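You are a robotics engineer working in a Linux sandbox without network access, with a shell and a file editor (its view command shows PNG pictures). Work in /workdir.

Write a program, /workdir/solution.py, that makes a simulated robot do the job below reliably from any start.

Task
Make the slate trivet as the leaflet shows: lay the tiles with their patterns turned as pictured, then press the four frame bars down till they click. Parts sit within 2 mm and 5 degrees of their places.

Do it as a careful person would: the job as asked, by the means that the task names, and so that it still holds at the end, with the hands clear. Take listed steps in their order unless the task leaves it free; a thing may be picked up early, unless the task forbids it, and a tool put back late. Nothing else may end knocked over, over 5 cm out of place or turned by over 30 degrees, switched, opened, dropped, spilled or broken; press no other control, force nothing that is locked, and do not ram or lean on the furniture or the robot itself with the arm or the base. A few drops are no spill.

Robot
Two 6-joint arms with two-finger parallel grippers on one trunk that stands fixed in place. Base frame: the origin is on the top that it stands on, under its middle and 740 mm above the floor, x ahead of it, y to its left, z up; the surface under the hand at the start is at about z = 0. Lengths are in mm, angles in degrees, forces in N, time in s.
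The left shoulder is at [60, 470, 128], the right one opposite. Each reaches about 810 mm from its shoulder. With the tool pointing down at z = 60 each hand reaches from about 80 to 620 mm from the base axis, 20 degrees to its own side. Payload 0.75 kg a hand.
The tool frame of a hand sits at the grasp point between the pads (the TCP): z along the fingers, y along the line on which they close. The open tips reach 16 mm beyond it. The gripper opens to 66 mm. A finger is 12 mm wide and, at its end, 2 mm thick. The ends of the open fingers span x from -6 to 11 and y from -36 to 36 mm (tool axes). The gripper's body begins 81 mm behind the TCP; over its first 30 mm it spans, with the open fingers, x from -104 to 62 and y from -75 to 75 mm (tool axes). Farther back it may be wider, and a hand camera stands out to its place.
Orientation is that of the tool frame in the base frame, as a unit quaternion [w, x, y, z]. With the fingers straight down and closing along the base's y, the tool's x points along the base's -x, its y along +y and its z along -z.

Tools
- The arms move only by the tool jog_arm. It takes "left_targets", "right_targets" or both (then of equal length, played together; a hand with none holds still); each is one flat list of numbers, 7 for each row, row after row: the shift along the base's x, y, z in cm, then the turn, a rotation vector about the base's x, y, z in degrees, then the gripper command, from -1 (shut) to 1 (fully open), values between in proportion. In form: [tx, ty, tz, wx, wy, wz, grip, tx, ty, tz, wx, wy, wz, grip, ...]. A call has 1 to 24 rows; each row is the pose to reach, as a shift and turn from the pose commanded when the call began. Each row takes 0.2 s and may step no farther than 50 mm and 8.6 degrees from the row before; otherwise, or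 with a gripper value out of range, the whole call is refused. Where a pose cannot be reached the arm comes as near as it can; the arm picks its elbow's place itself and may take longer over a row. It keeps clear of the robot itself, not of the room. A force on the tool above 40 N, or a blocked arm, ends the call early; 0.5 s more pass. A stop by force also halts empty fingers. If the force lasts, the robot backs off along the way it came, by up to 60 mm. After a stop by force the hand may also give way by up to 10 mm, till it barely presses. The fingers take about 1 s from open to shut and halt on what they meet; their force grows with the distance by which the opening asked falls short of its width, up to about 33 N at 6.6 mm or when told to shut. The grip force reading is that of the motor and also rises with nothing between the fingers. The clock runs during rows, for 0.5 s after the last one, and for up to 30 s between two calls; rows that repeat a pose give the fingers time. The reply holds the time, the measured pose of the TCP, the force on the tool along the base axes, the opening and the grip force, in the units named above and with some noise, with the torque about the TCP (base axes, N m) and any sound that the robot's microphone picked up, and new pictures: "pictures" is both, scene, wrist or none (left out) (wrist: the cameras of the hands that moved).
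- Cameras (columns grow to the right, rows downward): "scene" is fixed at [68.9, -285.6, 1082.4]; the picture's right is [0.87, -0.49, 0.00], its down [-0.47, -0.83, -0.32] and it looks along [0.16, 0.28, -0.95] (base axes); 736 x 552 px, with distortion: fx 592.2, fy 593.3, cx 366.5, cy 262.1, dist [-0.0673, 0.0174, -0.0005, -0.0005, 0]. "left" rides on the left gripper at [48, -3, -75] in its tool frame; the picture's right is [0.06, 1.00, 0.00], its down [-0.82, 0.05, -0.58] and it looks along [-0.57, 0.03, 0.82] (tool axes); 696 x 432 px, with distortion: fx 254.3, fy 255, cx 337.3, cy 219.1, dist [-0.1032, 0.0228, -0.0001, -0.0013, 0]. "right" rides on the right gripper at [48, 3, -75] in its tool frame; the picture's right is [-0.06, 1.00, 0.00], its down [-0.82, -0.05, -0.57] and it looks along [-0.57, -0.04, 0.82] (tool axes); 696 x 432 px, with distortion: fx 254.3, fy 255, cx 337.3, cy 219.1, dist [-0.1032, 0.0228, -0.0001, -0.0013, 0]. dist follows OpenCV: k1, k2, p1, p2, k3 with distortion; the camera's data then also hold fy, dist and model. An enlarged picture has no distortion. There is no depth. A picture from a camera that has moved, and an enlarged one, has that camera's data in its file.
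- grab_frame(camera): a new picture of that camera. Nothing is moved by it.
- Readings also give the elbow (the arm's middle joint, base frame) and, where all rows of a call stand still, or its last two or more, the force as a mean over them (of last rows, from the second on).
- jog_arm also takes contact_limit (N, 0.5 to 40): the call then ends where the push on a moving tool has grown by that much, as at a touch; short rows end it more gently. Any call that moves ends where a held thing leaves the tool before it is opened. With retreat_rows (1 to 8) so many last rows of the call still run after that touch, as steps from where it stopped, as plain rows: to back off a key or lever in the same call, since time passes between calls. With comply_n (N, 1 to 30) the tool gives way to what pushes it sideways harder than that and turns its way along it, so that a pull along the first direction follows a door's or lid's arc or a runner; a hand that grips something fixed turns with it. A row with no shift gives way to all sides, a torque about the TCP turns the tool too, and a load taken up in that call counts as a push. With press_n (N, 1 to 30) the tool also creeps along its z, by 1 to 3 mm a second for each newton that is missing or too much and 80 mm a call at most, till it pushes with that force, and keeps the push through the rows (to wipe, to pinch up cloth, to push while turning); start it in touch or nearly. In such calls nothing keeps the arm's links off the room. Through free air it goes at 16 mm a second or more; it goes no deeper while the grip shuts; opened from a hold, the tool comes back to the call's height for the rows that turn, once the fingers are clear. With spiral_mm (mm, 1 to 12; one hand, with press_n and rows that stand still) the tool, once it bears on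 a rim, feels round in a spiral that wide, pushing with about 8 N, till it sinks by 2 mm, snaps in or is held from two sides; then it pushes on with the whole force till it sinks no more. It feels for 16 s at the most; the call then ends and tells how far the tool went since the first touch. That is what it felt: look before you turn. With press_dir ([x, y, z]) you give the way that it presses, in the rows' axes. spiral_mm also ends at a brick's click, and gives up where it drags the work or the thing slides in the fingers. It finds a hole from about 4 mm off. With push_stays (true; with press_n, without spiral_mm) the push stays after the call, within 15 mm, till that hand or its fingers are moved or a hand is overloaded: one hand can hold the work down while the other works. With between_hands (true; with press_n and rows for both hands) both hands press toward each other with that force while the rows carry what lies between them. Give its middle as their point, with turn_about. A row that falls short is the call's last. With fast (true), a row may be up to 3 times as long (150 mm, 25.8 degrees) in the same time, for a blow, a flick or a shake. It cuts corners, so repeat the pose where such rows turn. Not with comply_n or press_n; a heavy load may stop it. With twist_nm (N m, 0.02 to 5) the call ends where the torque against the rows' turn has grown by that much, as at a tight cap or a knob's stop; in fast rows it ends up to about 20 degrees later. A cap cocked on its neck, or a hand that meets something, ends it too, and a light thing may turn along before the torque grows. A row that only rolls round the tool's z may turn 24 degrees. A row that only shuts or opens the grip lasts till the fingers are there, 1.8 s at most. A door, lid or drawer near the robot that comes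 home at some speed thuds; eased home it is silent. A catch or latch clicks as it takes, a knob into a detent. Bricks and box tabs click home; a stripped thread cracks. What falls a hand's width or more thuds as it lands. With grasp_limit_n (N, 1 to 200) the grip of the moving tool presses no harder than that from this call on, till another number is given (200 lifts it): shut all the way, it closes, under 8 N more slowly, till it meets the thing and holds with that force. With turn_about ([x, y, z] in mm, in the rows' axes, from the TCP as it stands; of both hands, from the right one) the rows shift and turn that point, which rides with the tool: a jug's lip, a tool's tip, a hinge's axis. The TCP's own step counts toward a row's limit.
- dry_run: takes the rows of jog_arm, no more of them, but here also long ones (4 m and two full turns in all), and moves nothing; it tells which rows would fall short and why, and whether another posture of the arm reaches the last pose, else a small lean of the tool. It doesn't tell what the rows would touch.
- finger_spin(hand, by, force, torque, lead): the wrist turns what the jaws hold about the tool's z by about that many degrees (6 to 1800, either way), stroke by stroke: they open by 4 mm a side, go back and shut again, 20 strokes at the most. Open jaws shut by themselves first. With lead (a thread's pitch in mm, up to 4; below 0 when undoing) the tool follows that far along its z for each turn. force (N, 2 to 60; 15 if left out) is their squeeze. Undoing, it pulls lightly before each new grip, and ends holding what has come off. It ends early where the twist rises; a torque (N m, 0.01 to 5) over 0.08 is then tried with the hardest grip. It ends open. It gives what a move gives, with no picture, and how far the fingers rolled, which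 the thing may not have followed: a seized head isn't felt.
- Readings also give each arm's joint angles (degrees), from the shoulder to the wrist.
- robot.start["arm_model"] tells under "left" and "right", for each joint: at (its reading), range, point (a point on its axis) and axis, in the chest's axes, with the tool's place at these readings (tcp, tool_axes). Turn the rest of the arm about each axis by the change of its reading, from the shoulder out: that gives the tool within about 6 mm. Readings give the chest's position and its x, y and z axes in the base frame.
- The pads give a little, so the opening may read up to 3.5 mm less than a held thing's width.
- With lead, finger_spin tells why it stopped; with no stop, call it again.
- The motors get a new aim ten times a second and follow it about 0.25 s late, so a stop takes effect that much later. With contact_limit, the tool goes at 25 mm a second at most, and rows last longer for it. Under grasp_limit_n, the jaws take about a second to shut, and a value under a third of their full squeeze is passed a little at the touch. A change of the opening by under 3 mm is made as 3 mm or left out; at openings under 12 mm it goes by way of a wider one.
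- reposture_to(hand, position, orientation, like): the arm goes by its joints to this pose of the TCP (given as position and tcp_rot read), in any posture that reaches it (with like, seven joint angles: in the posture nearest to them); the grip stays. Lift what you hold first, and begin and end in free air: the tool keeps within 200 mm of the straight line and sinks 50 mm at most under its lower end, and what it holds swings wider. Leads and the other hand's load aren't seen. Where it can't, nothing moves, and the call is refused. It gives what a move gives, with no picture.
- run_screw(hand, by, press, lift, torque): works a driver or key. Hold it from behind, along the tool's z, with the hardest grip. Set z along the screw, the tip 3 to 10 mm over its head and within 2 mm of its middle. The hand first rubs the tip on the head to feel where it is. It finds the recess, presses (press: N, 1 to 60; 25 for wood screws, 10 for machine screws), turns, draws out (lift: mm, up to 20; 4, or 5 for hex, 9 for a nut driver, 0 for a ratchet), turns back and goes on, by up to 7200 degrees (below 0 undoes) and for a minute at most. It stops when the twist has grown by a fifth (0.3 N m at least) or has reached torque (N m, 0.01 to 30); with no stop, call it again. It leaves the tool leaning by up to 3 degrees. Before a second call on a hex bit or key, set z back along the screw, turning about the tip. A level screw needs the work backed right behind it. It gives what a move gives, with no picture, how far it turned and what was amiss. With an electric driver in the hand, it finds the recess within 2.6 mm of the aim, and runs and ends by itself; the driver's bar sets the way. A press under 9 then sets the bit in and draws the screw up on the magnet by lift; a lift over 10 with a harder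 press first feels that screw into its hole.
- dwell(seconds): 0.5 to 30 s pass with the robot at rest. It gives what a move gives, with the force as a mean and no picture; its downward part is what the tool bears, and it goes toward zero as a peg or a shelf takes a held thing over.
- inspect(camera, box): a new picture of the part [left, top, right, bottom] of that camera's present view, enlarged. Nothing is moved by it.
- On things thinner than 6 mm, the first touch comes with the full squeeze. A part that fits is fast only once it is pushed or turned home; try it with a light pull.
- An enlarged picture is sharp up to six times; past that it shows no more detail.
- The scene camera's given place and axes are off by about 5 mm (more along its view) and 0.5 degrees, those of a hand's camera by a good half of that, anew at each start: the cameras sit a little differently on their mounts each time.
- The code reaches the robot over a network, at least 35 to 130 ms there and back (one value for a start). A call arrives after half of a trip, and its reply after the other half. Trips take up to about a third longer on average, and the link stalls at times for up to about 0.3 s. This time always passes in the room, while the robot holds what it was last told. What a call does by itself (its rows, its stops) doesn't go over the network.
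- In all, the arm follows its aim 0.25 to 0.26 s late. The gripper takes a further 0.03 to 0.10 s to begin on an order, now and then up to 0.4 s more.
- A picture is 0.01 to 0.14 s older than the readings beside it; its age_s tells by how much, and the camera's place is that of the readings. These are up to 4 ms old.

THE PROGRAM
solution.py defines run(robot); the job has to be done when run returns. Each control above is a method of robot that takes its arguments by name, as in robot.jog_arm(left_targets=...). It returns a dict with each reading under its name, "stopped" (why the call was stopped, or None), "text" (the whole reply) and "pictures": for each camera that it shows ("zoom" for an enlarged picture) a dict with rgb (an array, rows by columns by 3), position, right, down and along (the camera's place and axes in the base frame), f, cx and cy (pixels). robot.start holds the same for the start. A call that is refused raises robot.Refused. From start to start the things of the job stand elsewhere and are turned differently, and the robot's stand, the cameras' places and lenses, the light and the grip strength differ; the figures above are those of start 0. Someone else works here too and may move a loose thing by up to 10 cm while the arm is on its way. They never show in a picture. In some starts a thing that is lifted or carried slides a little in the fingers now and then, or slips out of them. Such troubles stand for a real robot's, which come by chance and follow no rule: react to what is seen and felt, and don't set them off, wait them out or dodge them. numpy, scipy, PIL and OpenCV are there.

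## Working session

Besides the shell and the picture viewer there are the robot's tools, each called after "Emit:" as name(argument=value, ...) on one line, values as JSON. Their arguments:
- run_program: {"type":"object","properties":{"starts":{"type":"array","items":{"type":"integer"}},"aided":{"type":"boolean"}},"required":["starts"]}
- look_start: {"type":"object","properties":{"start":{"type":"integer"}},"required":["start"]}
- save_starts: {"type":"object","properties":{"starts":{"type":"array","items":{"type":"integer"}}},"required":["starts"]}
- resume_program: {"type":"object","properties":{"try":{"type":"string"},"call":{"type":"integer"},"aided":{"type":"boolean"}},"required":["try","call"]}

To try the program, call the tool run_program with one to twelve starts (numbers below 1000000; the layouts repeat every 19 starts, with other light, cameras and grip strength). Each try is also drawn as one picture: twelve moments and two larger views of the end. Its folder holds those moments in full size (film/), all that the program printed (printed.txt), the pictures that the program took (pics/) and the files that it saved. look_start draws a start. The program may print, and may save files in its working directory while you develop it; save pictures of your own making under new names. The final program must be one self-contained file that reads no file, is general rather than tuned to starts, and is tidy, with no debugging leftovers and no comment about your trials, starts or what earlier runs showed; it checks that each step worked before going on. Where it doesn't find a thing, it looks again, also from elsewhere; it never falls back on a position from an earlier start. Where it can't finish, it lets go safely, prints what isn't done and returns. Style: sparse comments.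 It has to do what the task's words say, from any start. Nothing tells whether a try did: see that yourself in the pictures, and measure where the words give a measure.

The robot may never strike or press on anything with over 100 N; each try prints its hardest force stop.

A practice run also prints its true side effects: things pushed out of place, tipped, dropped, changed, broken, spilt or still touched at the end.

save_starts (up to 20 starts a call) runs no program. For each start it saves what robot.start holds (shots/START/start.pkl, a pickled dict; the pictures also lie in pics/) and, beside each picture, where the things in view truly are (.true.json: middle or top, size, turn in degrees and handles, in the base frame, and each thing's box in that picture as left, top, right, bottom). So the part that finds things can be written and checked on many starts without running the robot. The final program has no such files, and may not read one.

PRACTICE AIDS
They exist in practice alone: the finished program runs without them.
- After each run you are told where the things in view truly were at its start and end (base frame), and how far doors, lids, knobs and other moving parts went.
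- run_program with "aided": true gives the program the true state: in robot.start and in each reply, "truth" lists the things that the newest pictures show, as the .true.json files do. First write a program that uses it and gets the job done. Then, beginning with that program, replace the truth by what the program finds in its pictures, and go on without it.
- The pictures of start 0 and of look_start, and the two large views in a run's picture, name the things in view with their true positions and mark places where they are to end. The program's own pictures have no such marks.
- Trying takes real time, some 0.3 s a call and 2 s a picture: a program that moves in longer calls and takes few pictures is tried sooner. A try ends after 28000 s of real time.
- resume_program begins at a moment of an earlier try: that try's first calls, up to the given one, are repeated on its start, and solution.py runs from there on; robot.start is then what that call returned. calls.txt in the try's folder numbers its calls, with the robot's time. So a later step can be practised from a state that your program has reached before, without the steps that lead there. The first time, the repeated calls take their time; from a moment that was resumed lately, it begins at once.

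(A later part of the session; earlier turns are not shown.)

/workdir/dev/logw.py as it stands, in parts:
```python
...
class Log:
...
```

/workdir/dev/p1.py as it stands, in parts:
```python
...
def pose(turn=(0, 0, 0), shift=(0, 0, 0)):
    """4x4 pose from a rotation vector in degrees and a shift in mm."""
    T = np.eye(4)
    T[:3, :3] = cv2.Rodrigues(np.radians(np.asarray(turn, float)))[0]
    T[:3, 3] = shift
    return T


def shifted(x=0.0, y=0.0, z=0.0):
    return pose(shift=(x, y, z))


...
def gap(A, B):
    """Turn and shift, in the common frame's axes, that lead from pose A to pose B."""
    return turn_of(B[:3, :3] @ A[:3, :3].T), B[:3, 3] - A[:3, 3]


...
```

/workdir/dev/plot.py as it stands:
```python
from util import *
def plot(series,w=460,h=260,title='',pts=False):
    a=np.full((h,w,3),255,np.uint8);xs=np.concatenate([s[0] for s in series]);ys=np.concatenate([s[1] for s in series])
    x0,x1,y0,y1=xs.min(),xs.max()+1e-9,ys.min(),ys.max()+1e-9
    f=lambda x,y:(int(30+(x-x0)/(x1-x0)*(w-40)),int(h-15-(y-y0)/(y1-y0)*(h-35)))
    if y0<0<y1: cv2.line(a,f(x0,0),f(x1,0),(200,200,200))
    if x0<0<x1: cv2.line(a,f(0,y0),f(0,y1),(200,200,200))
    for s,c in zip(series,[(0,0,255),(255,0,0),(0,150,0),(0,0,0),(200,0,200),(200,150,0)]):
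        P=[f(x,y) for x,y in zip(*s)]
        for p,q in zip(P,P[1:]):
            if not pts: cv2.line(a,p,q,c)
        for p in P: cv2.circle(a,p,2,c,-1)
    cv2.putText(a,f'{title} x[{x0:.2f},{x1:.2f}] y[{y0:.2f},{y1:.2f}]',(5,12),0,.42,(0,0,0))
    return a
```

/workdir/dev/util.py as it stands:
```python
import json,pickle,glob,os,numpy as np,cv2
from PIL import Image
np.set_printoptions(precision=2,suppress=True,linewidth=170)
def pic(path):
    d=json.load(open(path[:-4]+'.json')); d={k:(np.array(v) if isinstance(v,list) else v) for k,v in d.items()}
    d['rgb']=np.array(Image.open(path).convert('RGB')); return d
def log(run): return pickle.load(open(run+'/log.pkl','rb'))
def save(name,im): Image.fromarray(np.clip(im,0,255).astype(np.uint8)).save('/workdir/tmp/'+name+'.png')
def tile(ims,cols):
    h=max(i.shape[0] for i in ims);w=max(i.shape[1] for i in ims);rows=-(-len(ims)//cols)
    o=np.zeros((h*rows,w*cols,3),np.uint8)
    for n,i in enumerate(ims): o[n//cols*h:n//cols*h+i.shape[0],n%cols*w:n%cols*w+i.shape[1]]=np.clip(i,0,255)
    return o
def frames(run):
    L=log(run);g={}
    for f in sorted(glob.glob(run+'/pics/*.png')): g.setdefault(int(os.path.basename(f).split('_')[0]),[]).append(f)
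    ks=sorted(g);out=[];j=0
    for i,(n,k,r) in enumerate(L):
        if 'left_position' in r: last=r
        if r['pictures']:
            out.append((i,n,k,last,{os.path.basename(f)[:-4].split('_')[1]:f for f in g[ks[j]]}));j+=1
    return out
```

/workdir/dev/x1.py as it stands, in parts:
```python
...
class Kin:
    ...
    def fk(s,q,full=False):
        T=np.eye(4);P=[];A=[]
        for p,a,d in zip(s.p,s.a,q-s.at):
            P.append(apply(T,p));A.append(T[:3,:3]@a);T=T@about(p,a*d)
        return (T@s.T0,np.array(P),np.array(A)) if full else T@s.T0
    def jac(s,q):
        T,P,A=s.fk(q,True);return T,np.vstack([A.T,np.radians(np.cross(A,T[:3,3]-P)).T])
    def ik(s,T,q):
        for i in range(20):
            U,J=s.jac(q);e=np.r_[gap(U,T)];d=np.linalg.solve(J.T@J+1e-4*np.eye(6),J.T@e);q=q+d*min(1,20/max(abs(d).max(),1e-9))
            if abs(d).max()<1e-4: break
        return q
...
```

```bash
cd /workdir; cat solution.py; cat dev/t3.py dev/a2.py; python3 -c "
import pickle,json
s=pickle.load(open('shots/0/start.pkl','rb'));print(s.keys());print(s['arm_model'])
print(open(sorted(__import__('glob').glob('shots/0/pics/*scene.true.json'))[0]).read()[:1500])"
```

```text
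"""Lays the tiles of the slate trivet and presses its frame bars home.

Every part is found in pictures by fitting its edges. The hand cameras measure the
part and the base together, so that the soft arms' errors drop out.
"""
import itertools

import cv2
import numpy as np
from scipy.spatial.transform import Rotation

X, Y, Z = np.eye(3)


# ---------------------------------------------------------------- poses

def pose(turn=(0, 0, 0), shift=(0, 0, 0)):
    """4x4 pose from a rotation vector in degrees and a shift in mm."""
    T = np.eye(4)
    T[:3, :3] = cv2.Rodrigues(np.radians(np.asarray(turn, float)))[0]
    T[:3, 3] = shift
    return T


def shifted(x=0.0, y=0.0, z=0.0):
    return pose(shift=(x, y, z))


def inv(T):
    U = np.eye(4)
    U[:3, :3] = T[:3, :3].T
    U[:3, 3] = -T[:3, :3].T @ T[:3, 3]
    return U


def apply(T, points):
    return np.asarray(points, float) @ T[:3, :3].T + T[:3, 3]


def turn_of(T):
    return Rotation.from_matrix(T[:3, :3]).as_rotvec(degrees=True)


def gap(A, B):
    """Turn and shift, in the common frame's axes, that lead from pose A to pose B."""
    return turn_of(B[:3, :3] @ A[:3, :3].T), B[:3, 3] - A[:3, 3]


def about(point, turn, shift=(0, 0, 0)):
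    return pose(shift=np.add(point, shift)) @ pose(turn) @ pose(shift=np.negative(point))


def heading(T):
    return np.degrees(np.arctan2(T[1, 0], T[0, 0]))


def lean(T):
    return np.degrees(np.arccos(np.clip(T[2, 2], -1, 1)))


def wrap(angle, period=360.0):
    return (angle + period / 2) % period - period / 2


def length(v):
    return np.linalg.norm(v, axis=-1)


def unit(v):
    return v / (length(v)[..., None] + 1e-12)

def tcpT(s,h):
    q=s[h+'_tcp_rot'];T=np.eye(4);T[:3,:3]=Rotation.from_quat([*q[1:],q[0]]).as_matrix();T[:3,3]=s[h+'_position'];return T
class Kin:
    def __init__(s,start,h):
        m=start['arm_model'][h];C=pose(shift=start['chest position']);C[:3,:3]=np.array(start['chest axes']).T
        k=[0,1,3,4,5,6];s.k=k;s.at=np.array(m['at'])[k];s.p=apply(C,np.array(m['point'])[k]);s.a=unit(np.array(m['axis'])[k]@C[:3,:3].T)
        T=pose(shift=m['tcp']);u,_,vt=np.linalg.svd(np.array(m['tool_axes']).T);T[:3,:3]=u@vt;s.T0=C@T
    def fk(s,q,full=False):
        T=np.eye(4);P=[];A=[]
        for p,a,d in zip(s.p,s.a,q-s.at):
            P.append(apply(T,p));A.append(T[:3,:3]@a);T=T@about(p,a*d)
        return (T@s.T0,np.array(P),np.array(A)) if full else T@s.T0
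    def jac(s,q):
        T,P,A=s.fk(q,True);return T,np.vstack([A.T,np.radians(np.cross(A,T[:3,3]-P)).T])
    def ik(s,T,q):
        for i in range(20):
            U,J=s.jac(q);e=np.r_[gap(U,T)];d=np.linalg.solve(J.T@J+1e-4*np.eye(6),J.T@e);q=q+d*min(1,20/max(abs(d).max(),1e-9))
            if abs(d).max()<1e-4: break
        return q
    def q(s,r,h):
        q=np.array(r[h+'_joint angles'])[s.k];U,J=s.jac(q);w=1/np.array([.06]*3+[.04]*3);A=J*w[:,None]
        return q+np.linalg.solve(A.T@A+np.eye(6)/.03**2,A.T@(np.r_[gap(U,tcpT(r,h))]*w))
import pickle
class Log:
    def __init__(s,robot):
        s.r=robot; s.start=robot.start; s.Refused=robot.Refused; s.log=[('start',{},s.strip(robot.start))]; s.last=robot.start; s.notes=[]
    def strip(s,r):
        d={k:v for k,v in r.items() if k!='pictures'}
        d['pictures']={c:{k:v for k,v in p.items() if k!='rgb'} for c,p in (r.get('pictures') or {}).items()}
        return d
    def __getattr__(s,n):
        f=getattr(s.r,n)
        def g(**k):
            r=f(**k); s.log.append((n,k,s.strip(r)))
            if 'left_position' in r: s.last=r
            return r
        return g
    def save(s): pickle.dump(s.log,open('log.pkl','wb')); pickle.dump(s.notes,open('notes.pkl','wb'))
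def run(robot):
    rb=Log(robot)
    try: main(rb)
    finally: rb.save()
def main(rb):
    H=('left','right');K={h:Kin(rb.start,h) for h in H};qc={h:K[h].at.copy() for h in H};rng=np.random.default_rng(0)
    def go(paths,tag):
        a={}
        for h in H:
            T0=K[h].fk(qc[h]);rows=[]
            for q in paths[h]:
                w,t=gap(T0,K[h].fk(q));rows+=[*(t/10),*w,1]
            a[h+'_targets']=[float(v) for v in rows];qc[h]=paths[h][-1]
        r=rb.jog_arm(**a)
        rb.notes.append((tag,{h:(np.array(paths[h]),K[h].q(r,h),r[h+'_force']) for h in H},r['time_s']))
    DOWN=pose((0,180,0))
    tg={'left':K['left'].ik(shifted(375,110,100)@DOWN,qc['left']),'right':K['right'].ik(shifted(280,-200,100)@DOWN,qc['right'])}
    go({h:np.linspace(qc[h],tg[h],12)[1:] for h in H},'go')
    st=np.array([.08,.12,.15,.2,.2,.2])
    for s in [1]*14+[-1]*24+[1]*20+[-1]*10:
        go({h:[qc[h]+s*st] for h in H},'tri')
    for i in range(30):
        q={h:tg[h]+rng.normal(size=6)*[.6,.8,1,1,1,1] for h in H}
        go({h:np.linspace(qc[h],q[h],3)[1:] for h in H},'rand')
    for i in range(24):
        q={h:tg[h]+rng.normal(size=6)*.3 for h in H};amp=np.array([.5,1,1,.8,.8,.8])
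        n=(8,16,22)[i%3];f=[1,1,2][i%3]
        go({h:[(q[h]+qc[h])/2]+[q[h]+amp*(1-k/n)*(-1)**(k//f) for k in range(n+1)] for h in H},'dither%d'%(i%3))
from plot import *
for f in ('p1','x1'): exec(open(f'/workdir/dev/{f}.py').read())
run='../runs/007_start10';N=pickle.load(open(run+'/notes.pkl','rb'));L=log(run)
for h in('left','right'):
    K=Kin(L[0][2],h);E=[];Tq=[]
    for n,(_,_,r) in zip(N,L[1:]):
        q=n[1][h][1];T,J=K.jac(q);tau=J[:3].T@np.array(r[h+'_wrist_torque'])+np.degrees(J[3:]).T@np.array(r[h+'_force'])/1000
        E.append(n[1][h][0][-1]-q);Tq.append(tau)
    E=np.array(E);Tq=np.array(Tq)
    for j in range(6):
        a,b=np.polyfit(E[:,j],Tq[:,j],1);print(h,j,'Nm/deg %.3f zero at %.2f  resid Nm %.3f = %.2f deg; std e %.2f'%(a,-b/a,(Tq[:,j]-a*E[:,j]-b).std(),(Tq[:,j]-a*E[:,j]-b).std()/abs(a),E[:,j].std()))
    I=[i for i,n in enumerate(N) if n[0]=='tri']
    print(np.array([np.r_[E[i]] for i in I[:40:2]]))
from g3 import *
from scipy.optimize import least_squares
run='../runs/006_start10';L=log(run);B=shifted(375,0,20)
out=pickle.load(open('../tmp/fit10.pkl','rb'))
def tcpT(s,h):
    q=s[h+'_tcp_rot'];T=np.eye(4);T[:3,:3]=Rotation.from_quat([*q[1:],q[0]]).as_matrix();T[:3,3]=s[h+'_position'];return T
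class Kin:
    def __init__(s,start,h):
        m=start['arm_model'][h];C=pose(shift=start['chest position']);C[:3,:3]=np.array(start['chest axes']).T
        k=[0,1,3,4,5,6];s.k=k;s.at=np.array(m['at'])[k];s.p=apply(C,np.array(m['point'])[k]);s.a=unit(np.array(m['axis'])[k]@C[:3,:3].T)
        T=pose(shift=m['tcp']);u,_,vt=np.linalg.svd(np.array(m['tool_axes']).T);T[:3,:3]=u@vt;s.T0=C@T
    def fk(s,q,full=False):
        T=np.eye(4);P=[];A=[]
        for p,a,d in zip(s.p,s.a,q-s.at):
            P.append(apply(T,p));A.append(T[:3,:3]@a);T=T@about(p,a*d)
        return (T@s.T0,np.array(P),np.array(A)) if full else T@s.T0
    def q(s,r,h):
        q=np.array(r[h+'_joint angles'])[s.k];T=tcpT(r,h)
        def f(d):
            w,t=gap(s.fk(q+d),T);return np.r_[w/.06,t/.04,d/.03]
        return q+least_squares(f,np.zeros(6)).x
if __name__=='__main__':
  for h in('right','left'):
    K=Kin(L[0][2],h);D=[o for o in out if o[1]==h and o[4]>.8]
    Q=np.array([np.array(o[7][h+'_joint angles'])[K.k] for o in D])
    print(h,len(D),'fk vs reading',np.array([np.r_[gap(K.fk(q),tcpT(o[7],h))] for q,o in zip(Q,D)]).std(0))
    Q=np.array([K.q(o[7],h) for o in D])
    M=inv(tcpT(D[0][7],h))@D[0][2]
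    for o,q in zip(D,Q):
        Tt=B@inv(o[3])@inv(M)
        dq=least_squares(lambda d:np.r_[gap(K.fk(q+d),Tt)],np.zeros(6)).x
        prev=[r for n,k,r in L[:o[0]] if 'left_position' in r][-2];mv=q-np.array(prev[h+'_joint angles'])[K.k]
        print(o[0],q.round(0),dq,mv.round(1),round(o[6][:3].max(),2))
dict_keys(['stopped', 'text', 'time_s', 'left_position', 'left_tcp_rot', 'left_force', 'left_wrist_torque', 'left_grip_width', 'left_grasp_force', 'left_joint angles', 'left_elbow', 'right_position', 'right_tcp_rot', 'right_force', 'right_wrist_torque', 'right_grip_width', 'right_grasp_force', 'right_joint angles', 'right_elbow', 'chest position', 'chest axes', 'pictures', 'arm_model'])
{'left': {'at': [50.55, 9.21, 0.0, 71.56, 0.01, 100.04, 50.23], 'range': [[-175.0, 175.0], [-104.0, 70.0], [0.0, 0.0], [2.0, 178.0], [-175.0, 175.0], [-105.0, 126.0], [-175.0, 175.0]], 'point': [[60.0, 470.0, -48.0], [60.0, 470.0, 0.0], [60.0, 470.0, 0.0], [127.9, 387.6, 286.6], [253.3, 235.1, 318.8], [316.0, 158.9, 334.8], [315.1, 160.0, 230.1]], 'axis': [[0.0, 0.0, -1.0], [0.7722, 0.6354, 0.0], [0.0, 0.0, 0.0], [0.7722, 0.6354, 0.0], [-0.6272, 0.7621, -0.1605], [0.7722, 0.6354, -0.0001], [0.009, -0.0107, 0.9999]], 'slides': [False, False, False, False, False, False, False], 'tcp': [314.3, 161.0, 135.1], 'tool_axes': [[-1.0, 0.0048, 0.0082], [0.0049, 0.9999, 0.0107], [-0.0082, 0.0107, -0.9999]]}, 'right': {'at': [51.35, 12.81, 0.0, 73.98, -0.01, 94.13, 51.04], 'range': [[-175.0, 175.0], [-104.0, 70.0], [0.0, 0.0], [2.0, 178.0], [-175.0, 175.0], [-105.0, 126.0], [-175.0, 175.0]], 'point': [[60.0, -470.0, -48.0], [60.0, -470.0, 0.0], [60.0, -470.0, 0.0], [137.8, -372.7, 279.4], [262.5, -216.7, 290.6], [324.9, -138.8, 296.2], [323.8, -140.1, 191.4]], 'axis': [[0.0, 0.0, 1.0], [-0.781, 0.6245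, 0.0], [0.0, 0.0, 0.0], [-0.781, 0.6245, 0.0], [0.6235, 0.7798, 0.056], [-0.781, 0.6245, -0.0002], [-0.0098, -0.0127, -0.9999]], 'slides': [False, False, False, False, False, False, False], 'tcp': [323.0, -141.3, 96.4], 'tool_axes': [[-0.9999, -0.0046, 0.0091], [-0.0047, 0.9999, -0.0126], [-0.009, -0.0126, -0.9999]]}}
{"time_s": 0.0, "things": [{"name": "corner tile", "centre": [373.0, 180.0, 17.0], "size": [48.0, 48.0, 10.0], "yaw": 2.0, "tilt": 0, "foot_top_z": [12.0, 22.0], "box": [366, 162, 398, 193]}, {"name": "rust tile", "centre": [283.0, 257.0, 17.0], "size": [48.0, 48.0, 10.0], "yaw": -176.0, "tilt": 0, "foot_top_z": [12.0, 22.0], "box": [308, 151, 341, 182]}, {"name": "rust tile", "centre": [293.0, -262.0, 17.0], "size": [48.0, 48.0, 10.0], "yaw": -88.0, "tilt": 0, "foot_top_z": [12.0, 22.0], "box": [447, 386, 453, 396]}, {"name": "corner tile", "centre": [396.0, -187.0, 17.0], "size": [48.0, 48.0, 10.0], "yaw": 114.0, "tilt": 0, "foot_top_z": [12.0, 22.0], "box": [495, 323, 510, 342]}, {"name": "gray tile", "centre": [474.0, 236.0, 17.0], "size": [48.0, 48.0, 10.0], "yaw": 91.0, "tilt": 0, "foot_top_z": [12.0, 22.0], "box": [398, 121, 427, 150]}, {"name": "half sun tile", "centre": [442.0, -292.0, 17.0], "size": [48.0, 48.0, 10.0], "yaw": -60.0, "tilt": 0, "foot_top_z": [12.0, 22.0], "box": [526, 349, 562, 385]}, {"name": "half sun tile", "centre": [209.0, 52.0, 17.0], "size": [48.0, 48.0, 10.0], "yaw": -37.0, "tilt": 0, "foot_top_z": [12.0, 22.0], "box": [326, 254, 355, 282]}, {"name": "gray tile", "centre": [356.0, -272.0, 17.0], "size": [48.0, 48.0, 10.0], "yaw": -90.0, "tilt": 0, "foot_top_z": [12.0, 22.0], "box": [491, 362, 518, 399]}, {"name": "corner tile", "centre": [467.0, -371.0, 15.0], "size": [48.0, 48.0, 10.0], "yaw": 74.0, "tilt": 21, "foot_top_z":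 [0.0, 30.0], "bo
```

View /workdir/start0/pics/000_scene.png

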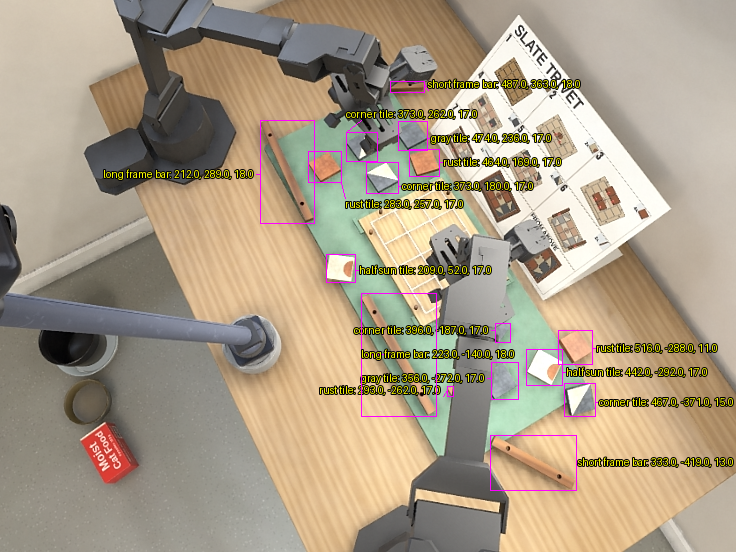

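```bash
cd /workdir; ls runs/003_start7/pics runs/004_start7/pics | head -80; cat runs/004_start7/calls.txt | cut -c1-150 | head -40; python3 - <<'E'
import json,glob
for i in range(19):
    t={}
    for f in glob.glob(f'shots/{i}/pics/*.true.json'):
        for a in json.load(open(f))['things']: t[(a['name'],tuple(a['centre']))]=a
    print(i,len(t),' '.join(f"{a['name'][:2]}({a['centre'][0]:.0f},{a['centre'][1]:.0f},{a['centre'][2]:.0f},t{a['tilt']})" for a in t.values() if a['tilt'] or a['centre'][2]<15))
E
```

```text
runs/003_start7/pics:
000_left.json
000_left.png
000_right.json
000_right.png
000_scene.json
000_scene.png
001_left.json
001_left.png
001_right.json
001_right.png
001_scene.json
001_scene.png
002_zoom.json
002_zoom.png
003_zoom.json
003_zoom.png
004_zoom.json
004_zoom.png
005_zoom.json
005_zoom.png
006_zoom.json
006_zoom.png
007_zoom.json
007_zoom.png

runs/004_start7/pics:
000_left.json
000_left.png
000_right.json
000_right.png
000_scene.json
000_scene.png
005_left.json
005_left.png
006_zoom.json
006_zoom.png
008_left.json
008_left.png
008_scene.json
008_scene.png
009_zoom.json
009_zoom.png
010_zoom.json
010_zoom.png
012_left.json
012_left.png
013_zoom.json
013_zoom.png
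017_left.json
017_left.png
018_left.json
018_left.png
019_left.json
019_left.png
020_left.json
020_left.png
022_zoom.json
022_zoom.png
1 1.8 s jog_arm
2 3.8 s jog_arm
3 5.4 s jog_arm
4 6.4 s jog_arm
5 6.6 s inspect
6 8.0 s jog_arm
7 9.0 s jog_arm
8 9.1 s inspect
9 9.3 s inspect
10 10.9 s jog_arm
11 11.9 s jog_arm
12 12.0 s inspect
13 13.6 s jog_arm
14 14.6 s jog_arm
15 16.2 s jog_arm
16 17.9 s jog_arm
17 19.5 s jog_arm
18 21.1 s jog_arm
19 21.2 s inspect
20 22.0 s jog_arm
21 22.9 s jog_arm
22 23.7 s jog_arm
23 24.5 s jog_arm
24 25.3 s jog_arm
25 26.1 s jog_arm
26 26.9 s jog_arm
27 27.7 s jog_arm
28 28.5 s jog_arm
29 29.3 s jog_arm
30 30.1 s jog_arm
31 30.9 s jog_arm
32 31.8 s jog_arm
33 32.6 s jog_arm
34 33.4 s jog_arm
35 34.2 s jog_arm
36 35.0 s jog_arm
37 35.8 s jog_arm
38 36.6 s jog_arm
39 37.4 s jog_arm
40 38.2 s jog_arm
0 16 co(467,-371,15,t21) ru(516,-288,11,t16) sh(333,-419,13,t6)
1 16 co(229,-400,5,t0) ru(312,-398,5,t0) sh(353,387,13,t14)
2 16 lo(118,220,6,t0)
3 16 ru(457,-316,13,t17) gr(270,-465,5,t0) co(448,-393,16,t28)
4 16 ru(318,-404,5,t0) lo(137,-151,17,t10)
5 16 ru(339,-440,12,t12) ha(471,-309,11,t13)
6 16 ru(172,305,11,t16) lo(181,-141,8,t90) sh(365,425,16,t9) sh(389,-382,8,t90)
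7 16 ru(172,293,11,t15) co(346,-303,5,t0) ha(507,-161,13,t19) sh(394,469,17,t11)
8 16 ru(344,-394,5,t0) lo(178,-217,6,t0) sh(451,-394,14,t8)
9 16 ha(505,-258,14,t18) gr(474,-336,12,t15) co(364,-379,5,t0) sh(441,432,15,t11)
10 16 ru(293,-402,5,t0) ha(509,-349,13,t18) sh(475,377,16,t8)
11 16 gr(300,-397,5,t0) co(432,-391,11,t13) ru(498,184,16,t28) lo(190,-144,16,t24) sh(466,374,16,t12)
12 16 co(262,-356,5,t0) co(341,-347,11,t11) lo(114,-115,8,t90) sh(407,438,8,t90)
13 16 ru(73,224,11,t15) co(283,-352,5,t0) ha(410,-280,13,t17) lo(76,4,6,t0) sh(303,433,16,t8)
14 16 co(72,221,11,t14) ru(207,-409,5,t0) ha(410,-329,12,t18) lo(80,-207,15,t11) sh(292,382,16,t8)
15 16 ru(325,-413,5,t0)
16 16 ha(505,-257,14,t21) ha(174,44,11,t15) gr(343,-417,5,t0) ru(511,-335,12,t17) lo(162,-169,8,t90) sh(349,385,14,t12)
17 16 co(462,-211,13,t14) ha(342,-345,11,t12) sh(451,376,17,t8)
18 16 ru(387,-378,5,t0) co(299,-339,11,t16) sh(470,429,10,t40)
```

```bash
cd /workdir/dev; python3 - <<'E'
from util import *
r='../runs/004_start7/pics/'
save('a',tile([pic(r+f)['rgb'] for f in ('008_left.png','009_zoom.png','012_left.png','013_zoom.png')],2))
r='../runs/003_start7/pics/'
save('b',tile([pic(r+f)['rgb'] for f in ('001_scene.png','002_zoom.png','003_zoom.png','005_zoom.png')],2))
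E
```

```text
(no output)
```

View /workdir/tmp/a.png

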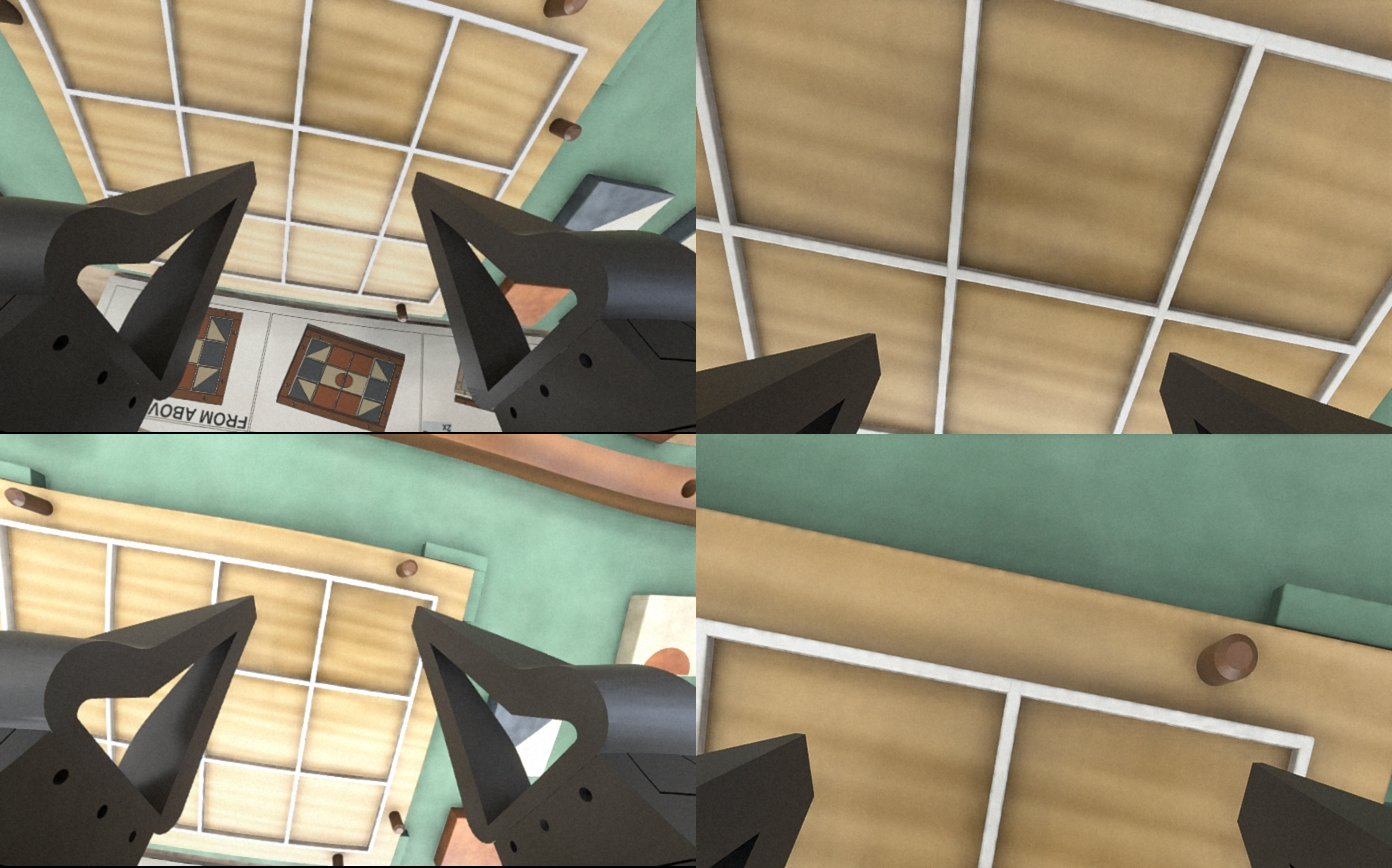

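View /workdir/tmp/b.png

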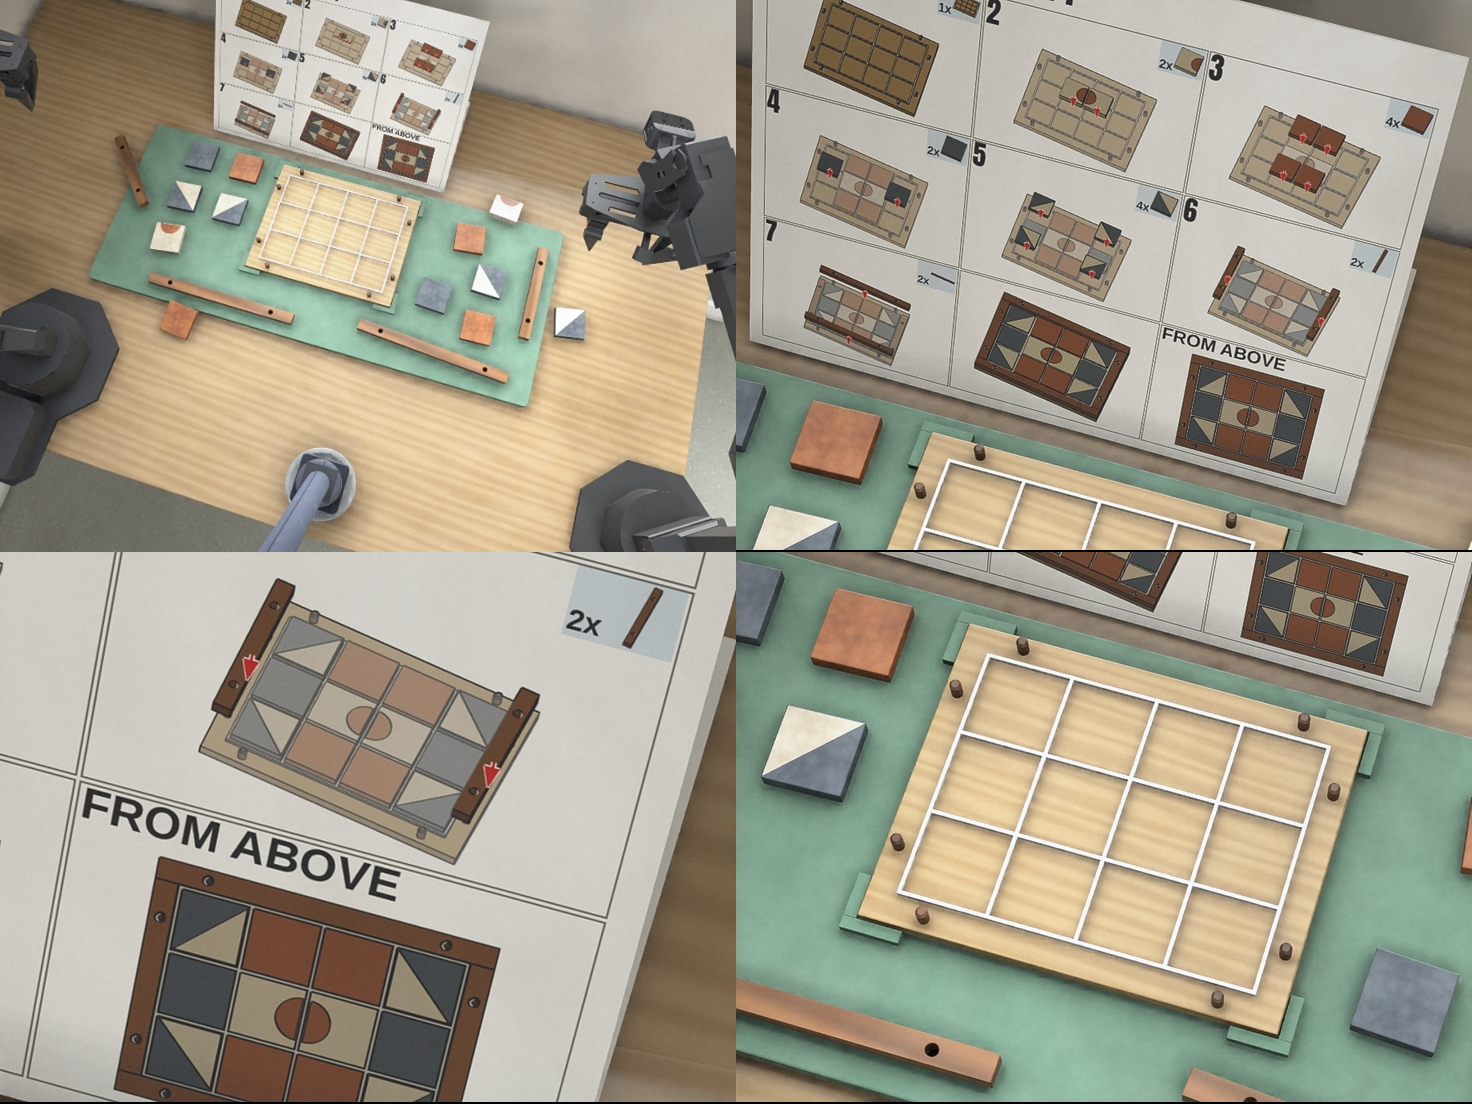

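```bash
cd /workdir/dev; python3 - <<'E'
from plot import *
for f in ('p1','x1'): exec(open(f'/workdir/dev/{f}.py').read())
run='../runs/007_start10';N=pickle.load(open(run+'/notes.pkl','rb'));L=log(run)
ims=[]
for h in('left','right'):
    I=[n for n in N if n[0]=='tri'];C=np.array([n[1][h][0][-1] for n in I]);Q=np.array([n[1][h][1] for n in I])
    for j in range(6): ims.append(plot([(C[:,j]-C[0,j],Q[:,j]-C[0,j])],w=330,h=280,title=h[0]+str(j)))
save('a',tile(ims,4))
print(L[5][2]['text'])
E
```

```text
time_s: 6.4
left_position: [367.9, 111.5, 96.5]
left_tcp_rot: [-0.01, -0.006, 1.0, 0.003]
left_force: [-1.2, 1.0, -0.1]
left_wrist_torque: [-0.04, -0.07, 0.03]
left_grip_width: 65.9
left_grasp_force: 0.0
left_joint angles: [49.0, 26.2, 0.0, 78.2, 0.7, 76.7, 49.6]
left_elbow: [182.1, 330.1, 371.1]
right_position: [272.4, -203.7, 98.4]
right_tcp_rot: [-0.014, 0.008, 1.0, -0.005]
right_force: [0.5, 0.0, -0.3]
right_wrist_torque: [0.06, -0.05, 0.04]
right_grip_width: 65.9
right_grasp_force: 0.0
right_joint angles: [50.9, 2.8, 0.0, 112.3, 1.0, 66.4, 51.4]
right_elbow: [107.0, -413.0, 425.0]
left joints allow a turn about the tool's z of: [220.0, -120.0]
right joints allow a turn about the tool's z of: [120.0, -220.0]
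chest position: [-0.2, 0.0, 127.9]
chest axes: [[1.0, 0.0, 0.0], [0.0, 1.0, 0.0], [0.0, 0.0, 1.0]]
```

View /workdir/tmp/a.png

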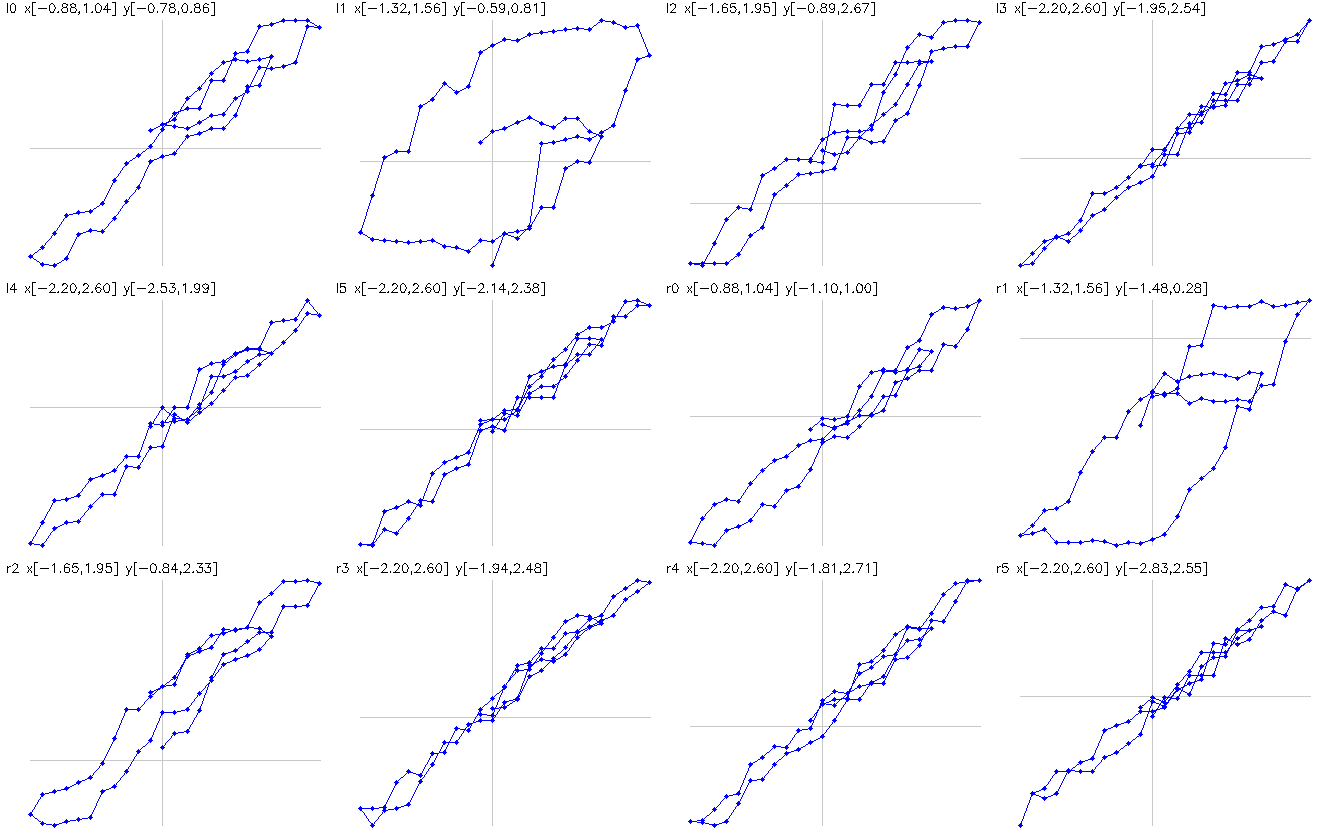

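```bash
cd /workdir/dev; python3 - <<'E'
from plot import *
for f in ('p1','x1'): exec(open(f'/workdir/dev/{f}.py').read())
run='../runs/007_start10';N=pickle.load(open(run+'/notes.pkl','rb'));L=log(run)
for h in('left','right'):
    K=Kin(L[0][2],h)
    I=[n for n in N if n[0]=='tri'];C=np.array([n[1][h][0][-1] for n in I]);Q=np.array([n[1][h][1] for n in I])
    E=Q-C;R=[];S=[]
    for seg in (range(2,14),range(27,38),range(50,58)):
        e=E[list(seg)];e=e-e.mean(0);R.append(e);S.append(np.diff(e,axis=0))
    A=np.vstack(R);D=np.vstack(S);T,J=K.jac(Q[0])
    print(h,'std',A.std(0),'diff std',D.std(0));print(np.corrcoef(D.T))
    c=D@J.T;print('cart diff std',c.std(0));print(np.corrcoef(c.T))
    print(np.hstack([np.diff(Q,axis=0),np.diff(Q,axis=0)@J.T])[26:38])
E
```

```text
left std [0.06 0.15 0.17 0.12 0.15 0.14] diff std [0.07 0.12 0.16 0.18 0.16 0.21]
[[ 1.    0.06  0.02 -0.59  0.02  0.28]
 [ 0.06  1.   -0.48  0.06  0.71  0.14]
 [ 0.02 -0.48  1.    0.06 -0.5   0.17]
 [-0.59  0.06  0.06  1.    0.11 -0.27]
 [ 0.02  0.71 -0.5   0.11  1.    0.27]
 [ 0.28  0.14  0.17 -0.27  0.27  1.  ]]
cart diff std [0.18 0.21 0.2  0.67 0.55 0.92]
[[ 1.    0.24  0.3  -0.34  0.63 -0.67]
 [ 0.24  1.    0.37 -0.73  0.29 -0.65]
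 [ 0.3   0.37  1.   -0.29  0.44 -0.3 ]
 [-0.34 -0.73 -0.29  1.   -0.3   0.63]
 [ 0.63  0.29  0.44 -0.3   1.   -0.54]
 [-0.67 -0.65 -0.3   0.63 -0.54  1.  ]]
[[-0.12 -0.04 -0.29 -0.01  0.05 -0.1  -0.21 -0.19  0.01  1.58 -0.28  1.81]
 [-0.06 -0.2   0.   -0.22 -0.61 -0.52 -0.48 -0.69 -0.51  2.37 -0.9   1.62]
 [-0.05 -0.03 -0.   -0.19  0.01 -0.08  0.1  -0.15 -0.07  0.82  0.7   0.29]
 [-0.11  0.05 -0.13 -0.11 -0.26 -0.1  -0.19 -0.3  -0.01  1.98 -0.3   0.22]
 [-0.16 -0.09 -0.11 -0.01 -0.1  -0.21 -0.22 -0.2  -0.06  1.59  0.2   1.29]
 [-0.05 -0.04 -0.49 -0.48 -0.08 -0.58 -0.16 -0.75 -0.65  3.29 -0.63  2.85]
 [-0.01 -0.26  0.04 -0.25 -0.28  0.07 -0.22 -0.51  0.02  1.29 -0.11  1.94]
 [-0.02 -0.   -0.17 -0.06 -0.09 -0.1  -0.16 -0.22 -0.1   1.02 -0.61  0.87]
 [-0.12 -0.03 -0.35 -0.08 -0.01 -0.08 -0.25 -0.32  0.02  2.09 -0.45  2.03]
 [-0.09 -0.22 -0.32 -0.22 -0.4  -0.6  -0.57 -0.77 -0.56  3.11 -1.28  3.41]
 [-0.06 -0.21  0.02 -0.22 -0.39 -0.   -0.3  -0.54  0.    1.81 -0.26  1.65]
 [-0.06 -0.04  0.    0.02 -0.03 -0.01 -0.06 -0.03  0.05  0.39  0.19  0.3 ]]
right std [0.06 0.17 0.13 0.13 0.12 0.17] diff std [0.08 0.1  0.12 0.17 0.17 0.26]
[[ 1.    0.13  0.1  -0.29 -0.    0.52]
 [ 0.13  1.   -0.42 -0.09  0.48 -0.07]
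 [ 0.1  -0.42  1.    0.09 -0.69 -0.04]
 [-0.29 -0.09  0.09  1.   -0.34 -0.19]
 [-0.    0.48 -0.69 -0.34  1.    0.35]
 [ 0.52 -0.07 -0.04 -0.19  0.35  1.  ]]
cart diff std [0.19 0.14 0.23 0.54 0.59 0.64]
[[ 1.   -0.06  0.03 -0.03  0.71  0.37]
 [-0.06  1.   -0.28 -0.57  0.11 -0.42]
 [ 0.03 -0.28  1.    0.4  -0.03 -0.19]
 [-0.03 -0.57  0.4   1.   -0.19  0.47]
 [ 0.71  0.11 -0.03 -0.19  1.    0.26]
 [ 0.37 -0.42 -0.19  0.47  0.26  1.  ]]
[[-0.01 -0.05 -0.14 -0.2  -0.52 -0.01  0.43 -0.59  0.08  2.17  1.58  0.93]
 [-0.04 -0.08 -0.16 -0.38 -0.03 -0.21  0.   -0.44  0.32  1.83 -0.09  1.27]
 [-0.09 -0.18 -0.    0.05 -0.32 -0.1   0.42 -0.29 -0.01  1.08  0.71  1.11]
 [-0.03 -0.   -0.37 -0.45  0.03 -0.1   0.01 -0.53  0.25  2.52  0.5   1.76]
 [-0.08 -0.1  -0.33 -0.01 -0.22 -0.61  0.5  -0.41  0.53  2.1   1.72  2.15]
 [-0.12 -0.15 -0.18 -0.4  -0.12 -0.09  0.12 -0.57  0.14  2.51 -0.07  1.74]
 [-0.15 -0.21 -0.07  0.08 -0.54 -0.2   0.69 -0.46  0.01  1.98  1.45  1.58]
 [ 0.01 -0.05 -0.07 -0.2  -0.05 -0.    0.02 -0.25  0.1   0.83  0.12  0.64]
 [-0.04 -0.01 -0.04 -0.46 -0.25 -0.38 -0.03 -0.51  0.53  2.01 -0.24  0.23]
 [-0.12 -0.1  -0.05 -0.02 -0.19 -0.1   0.26 -0.23 -0.01  1.22  0.27  0.83]
 [-0.2  -0.07 -0.26 -0.01 -0.01 -0.69  0.27 -0.22  0.5   1.93  0.43  1.67]
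 [-0.01  0.01 -0.11 -0.29 -0.02  0.7  -0.08 -0.28 -0.59  1.21 -0.09  0.44]]
```

```bash
cd /workdir/dev; cat > e1.py <<'E'
def run(robot):
    rb=Log(robot)
    try: main(rb)
    finally: rb.save()
def main(rb):
    H=('left','right');K={h:Kin(rb.start,h) for h in H};qc={h:K[h].at.copy() for h in H};rng=np.random.default_rng(0)
    def go(paths,tag,**k):
        a={}
        for h in H:
            T0=K[h].fk(qc[h]);rows=[]
            for q in paths[h]:
                w,t=gap(T0,K[h].fk(q));rows+=[*(t/10),*w,1]
            a[h+'_targets']=[float(v) for v in rows];qc[h]=paths[h][-1]
        r=rb.jog_arm(**a,**k)
        rb.notes.append((tag,{h:(np.array(paths[h]),K[h].q(r,h),r[h+'_force']) for h in H},r['time_s']))
    DOWN=pose((0,180,0))
    tg={'left':K['left'].ik(shifted(375,110,100)@DOWN,qc['left']),'right':K['right'].ik(shifted(280,-200,100)@DOWN,qc['right'])}
    go({h:np.linspace(qc[h],tg[h],12)[1:] for h in H},'go')
    for i in range(8): go({h:[qc[h]] for h in H},'zero')
    for i in range(4):
        r=rb.dwell(seconds=1);rb.notes.append(('dwell',{h:(np.array([qc[h]]),K[h].q(r,h),r[h+'_force']) for h in H},r['time_s']))
    for i in range(5): go({h:[qc[h]]*5 for h in H},'zero5')
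    for j in (5,4,3,1):
        for i in range(14): go({h:[qc[h]+np.eye(6)[j]*.12] for h in H},'j%d'%j)
    for i in range(14): go({h:np.linspace(qc[h],qc[h]+np.eye(6)[4]*.12,5)[1:] for h in H},'j4slow')
    for i in range(14): go({h:[qc[h]+np.eye(6)[4]*.12] for h in H},'j4cl',contact_limit=30)
E
cat p1.py x1.py logw.py e1.py > ../solution.py
```

```text
(no output)
```

Emit:
run_program(starts=[3], aided=true)

```text
start 3: the program ran to its end; ended at 96 s after 102 calls; force stops 0; side effects: none; picture: runs/008_start3/film.png
truly, at the start (base frame, mm): corner tile middle [323.0, 130.0, 17.0], turned 2.0 degrees; rust tile middle [243.0, 212.0, 17.0], turned -93.0 degrees; rust tile middle [457.0, -316.0, 13.0], turned -161.0 degrees; corner tile middle [339.0, -232.0, 17.0], turned 1.0 degrees; gray tile middle [403.0, 212.0, 17.0], turned -87.0 degrees; half sun tile middle [242.0, -217.0, 17.0], turned 36.0 degrees; half sun tile middle [243.0, 130.0, 17.0], turned -89.0 degrees; gray tile middle [270.0, -465.0, 5.0], turned -99.0 degrees; corner tile middle [448.0, -393.0, 16.0], turned 4.0 degrees; rust tile middle [431.0, 145.0, 17.0], turned 77.0 degrees; rust tile middle [428.0, -241.0, 17.0], turned 12.0 degrees; corner tile middle [323.0, 212.0, 17.0], turned -86.0 degrees; long frame bar middle [173.0, 90.0, 18.0], turned -90.0 degrees; long frame bar middle [151.0, -200.0, 18.0], turned -91.0 degrees; short frame bar middle [392.0, 289.0, 18.0], turned 75.0 degrees; short frame bar middle [262.0, -385.0, 18.0], turned 88.0 degrees
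truly, at the end (base frame, mm): corner tile middle [323.0, 130.0, 17.0], turned 2.0 degrees; rust tile middle [243.0, 212.0, 17.0], turned -93.0 degrees; rust tile middle [457.0, -316.0, 13.0], turned -161.0 degrees; corner tile middle [339.0, -232.0, 17.0], turned 1.0 degrees; gray tile middle [403.0, 212.0, 17.0], turned -87.0 degrees; half sun tile middle [242.0, -217.0, 17.0], turned 36.0 degrees; half sun tile middle [243.0, 130.0, 17.0], turned -89.0 degrees; gray tile middle [270.0, -465.0, 5.0], turned -99.0 degrees; corner tile middle [448.0, -393.0, 16.0], turned 4.0 degrees; rust tile middle [431.0, 145.0, 17.0], turned 77.0 degrees; rust tile middle [428.0, -241.0, 17.0], turned 12.0 degrees; corner tile middle [323.0, 212.0, 17.0], turned -86.0 degrees; long frame bar middle [173.0, 90.0, 18.0], turned -90.0 degrees; long frame bar middle [151.0, -200.0, 18.0], turned -91.0 degrees; short frame bar middle [392.0, 289.0, 18.0], turned 75.0 degrees; short frame bar middle [262.0, -385.0, 18.0], turned 88.0 degrees
```

```bash
cd /workdir/dev; python3 - <<'E'
from plot import *
run='../runs/008_start3';N=pickle.load(open(run+'/notes.pkl','rb'))
ims=[]
for h in('left','right'):
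    C=np.array([n[1][h][0][-1] for n in N]);Q=np.array([n[1][h][1] for n in N]);t=np.arange(len(N))
    for j in range(6): ims.append(plot([(t,Q[:,j]-C[0,j]),(t,C[:,j]-C[0,j])],w=480,h=240,title=h[0]+str(j)))
save('a',tile(ims,3))
print([ (n[0],i) for i,n in enumerate(N) if i==0 or N[i-1][0]!=n[0]])
E
```

```text
[('go', 0), ('zero', 1), ('dwell', 9), ('zero5', 13), ('j5', 18), ('j4', 32), ('j3', 46), ('j1', 60), ('j4slow', 74), ('j4cl', 88)]
```

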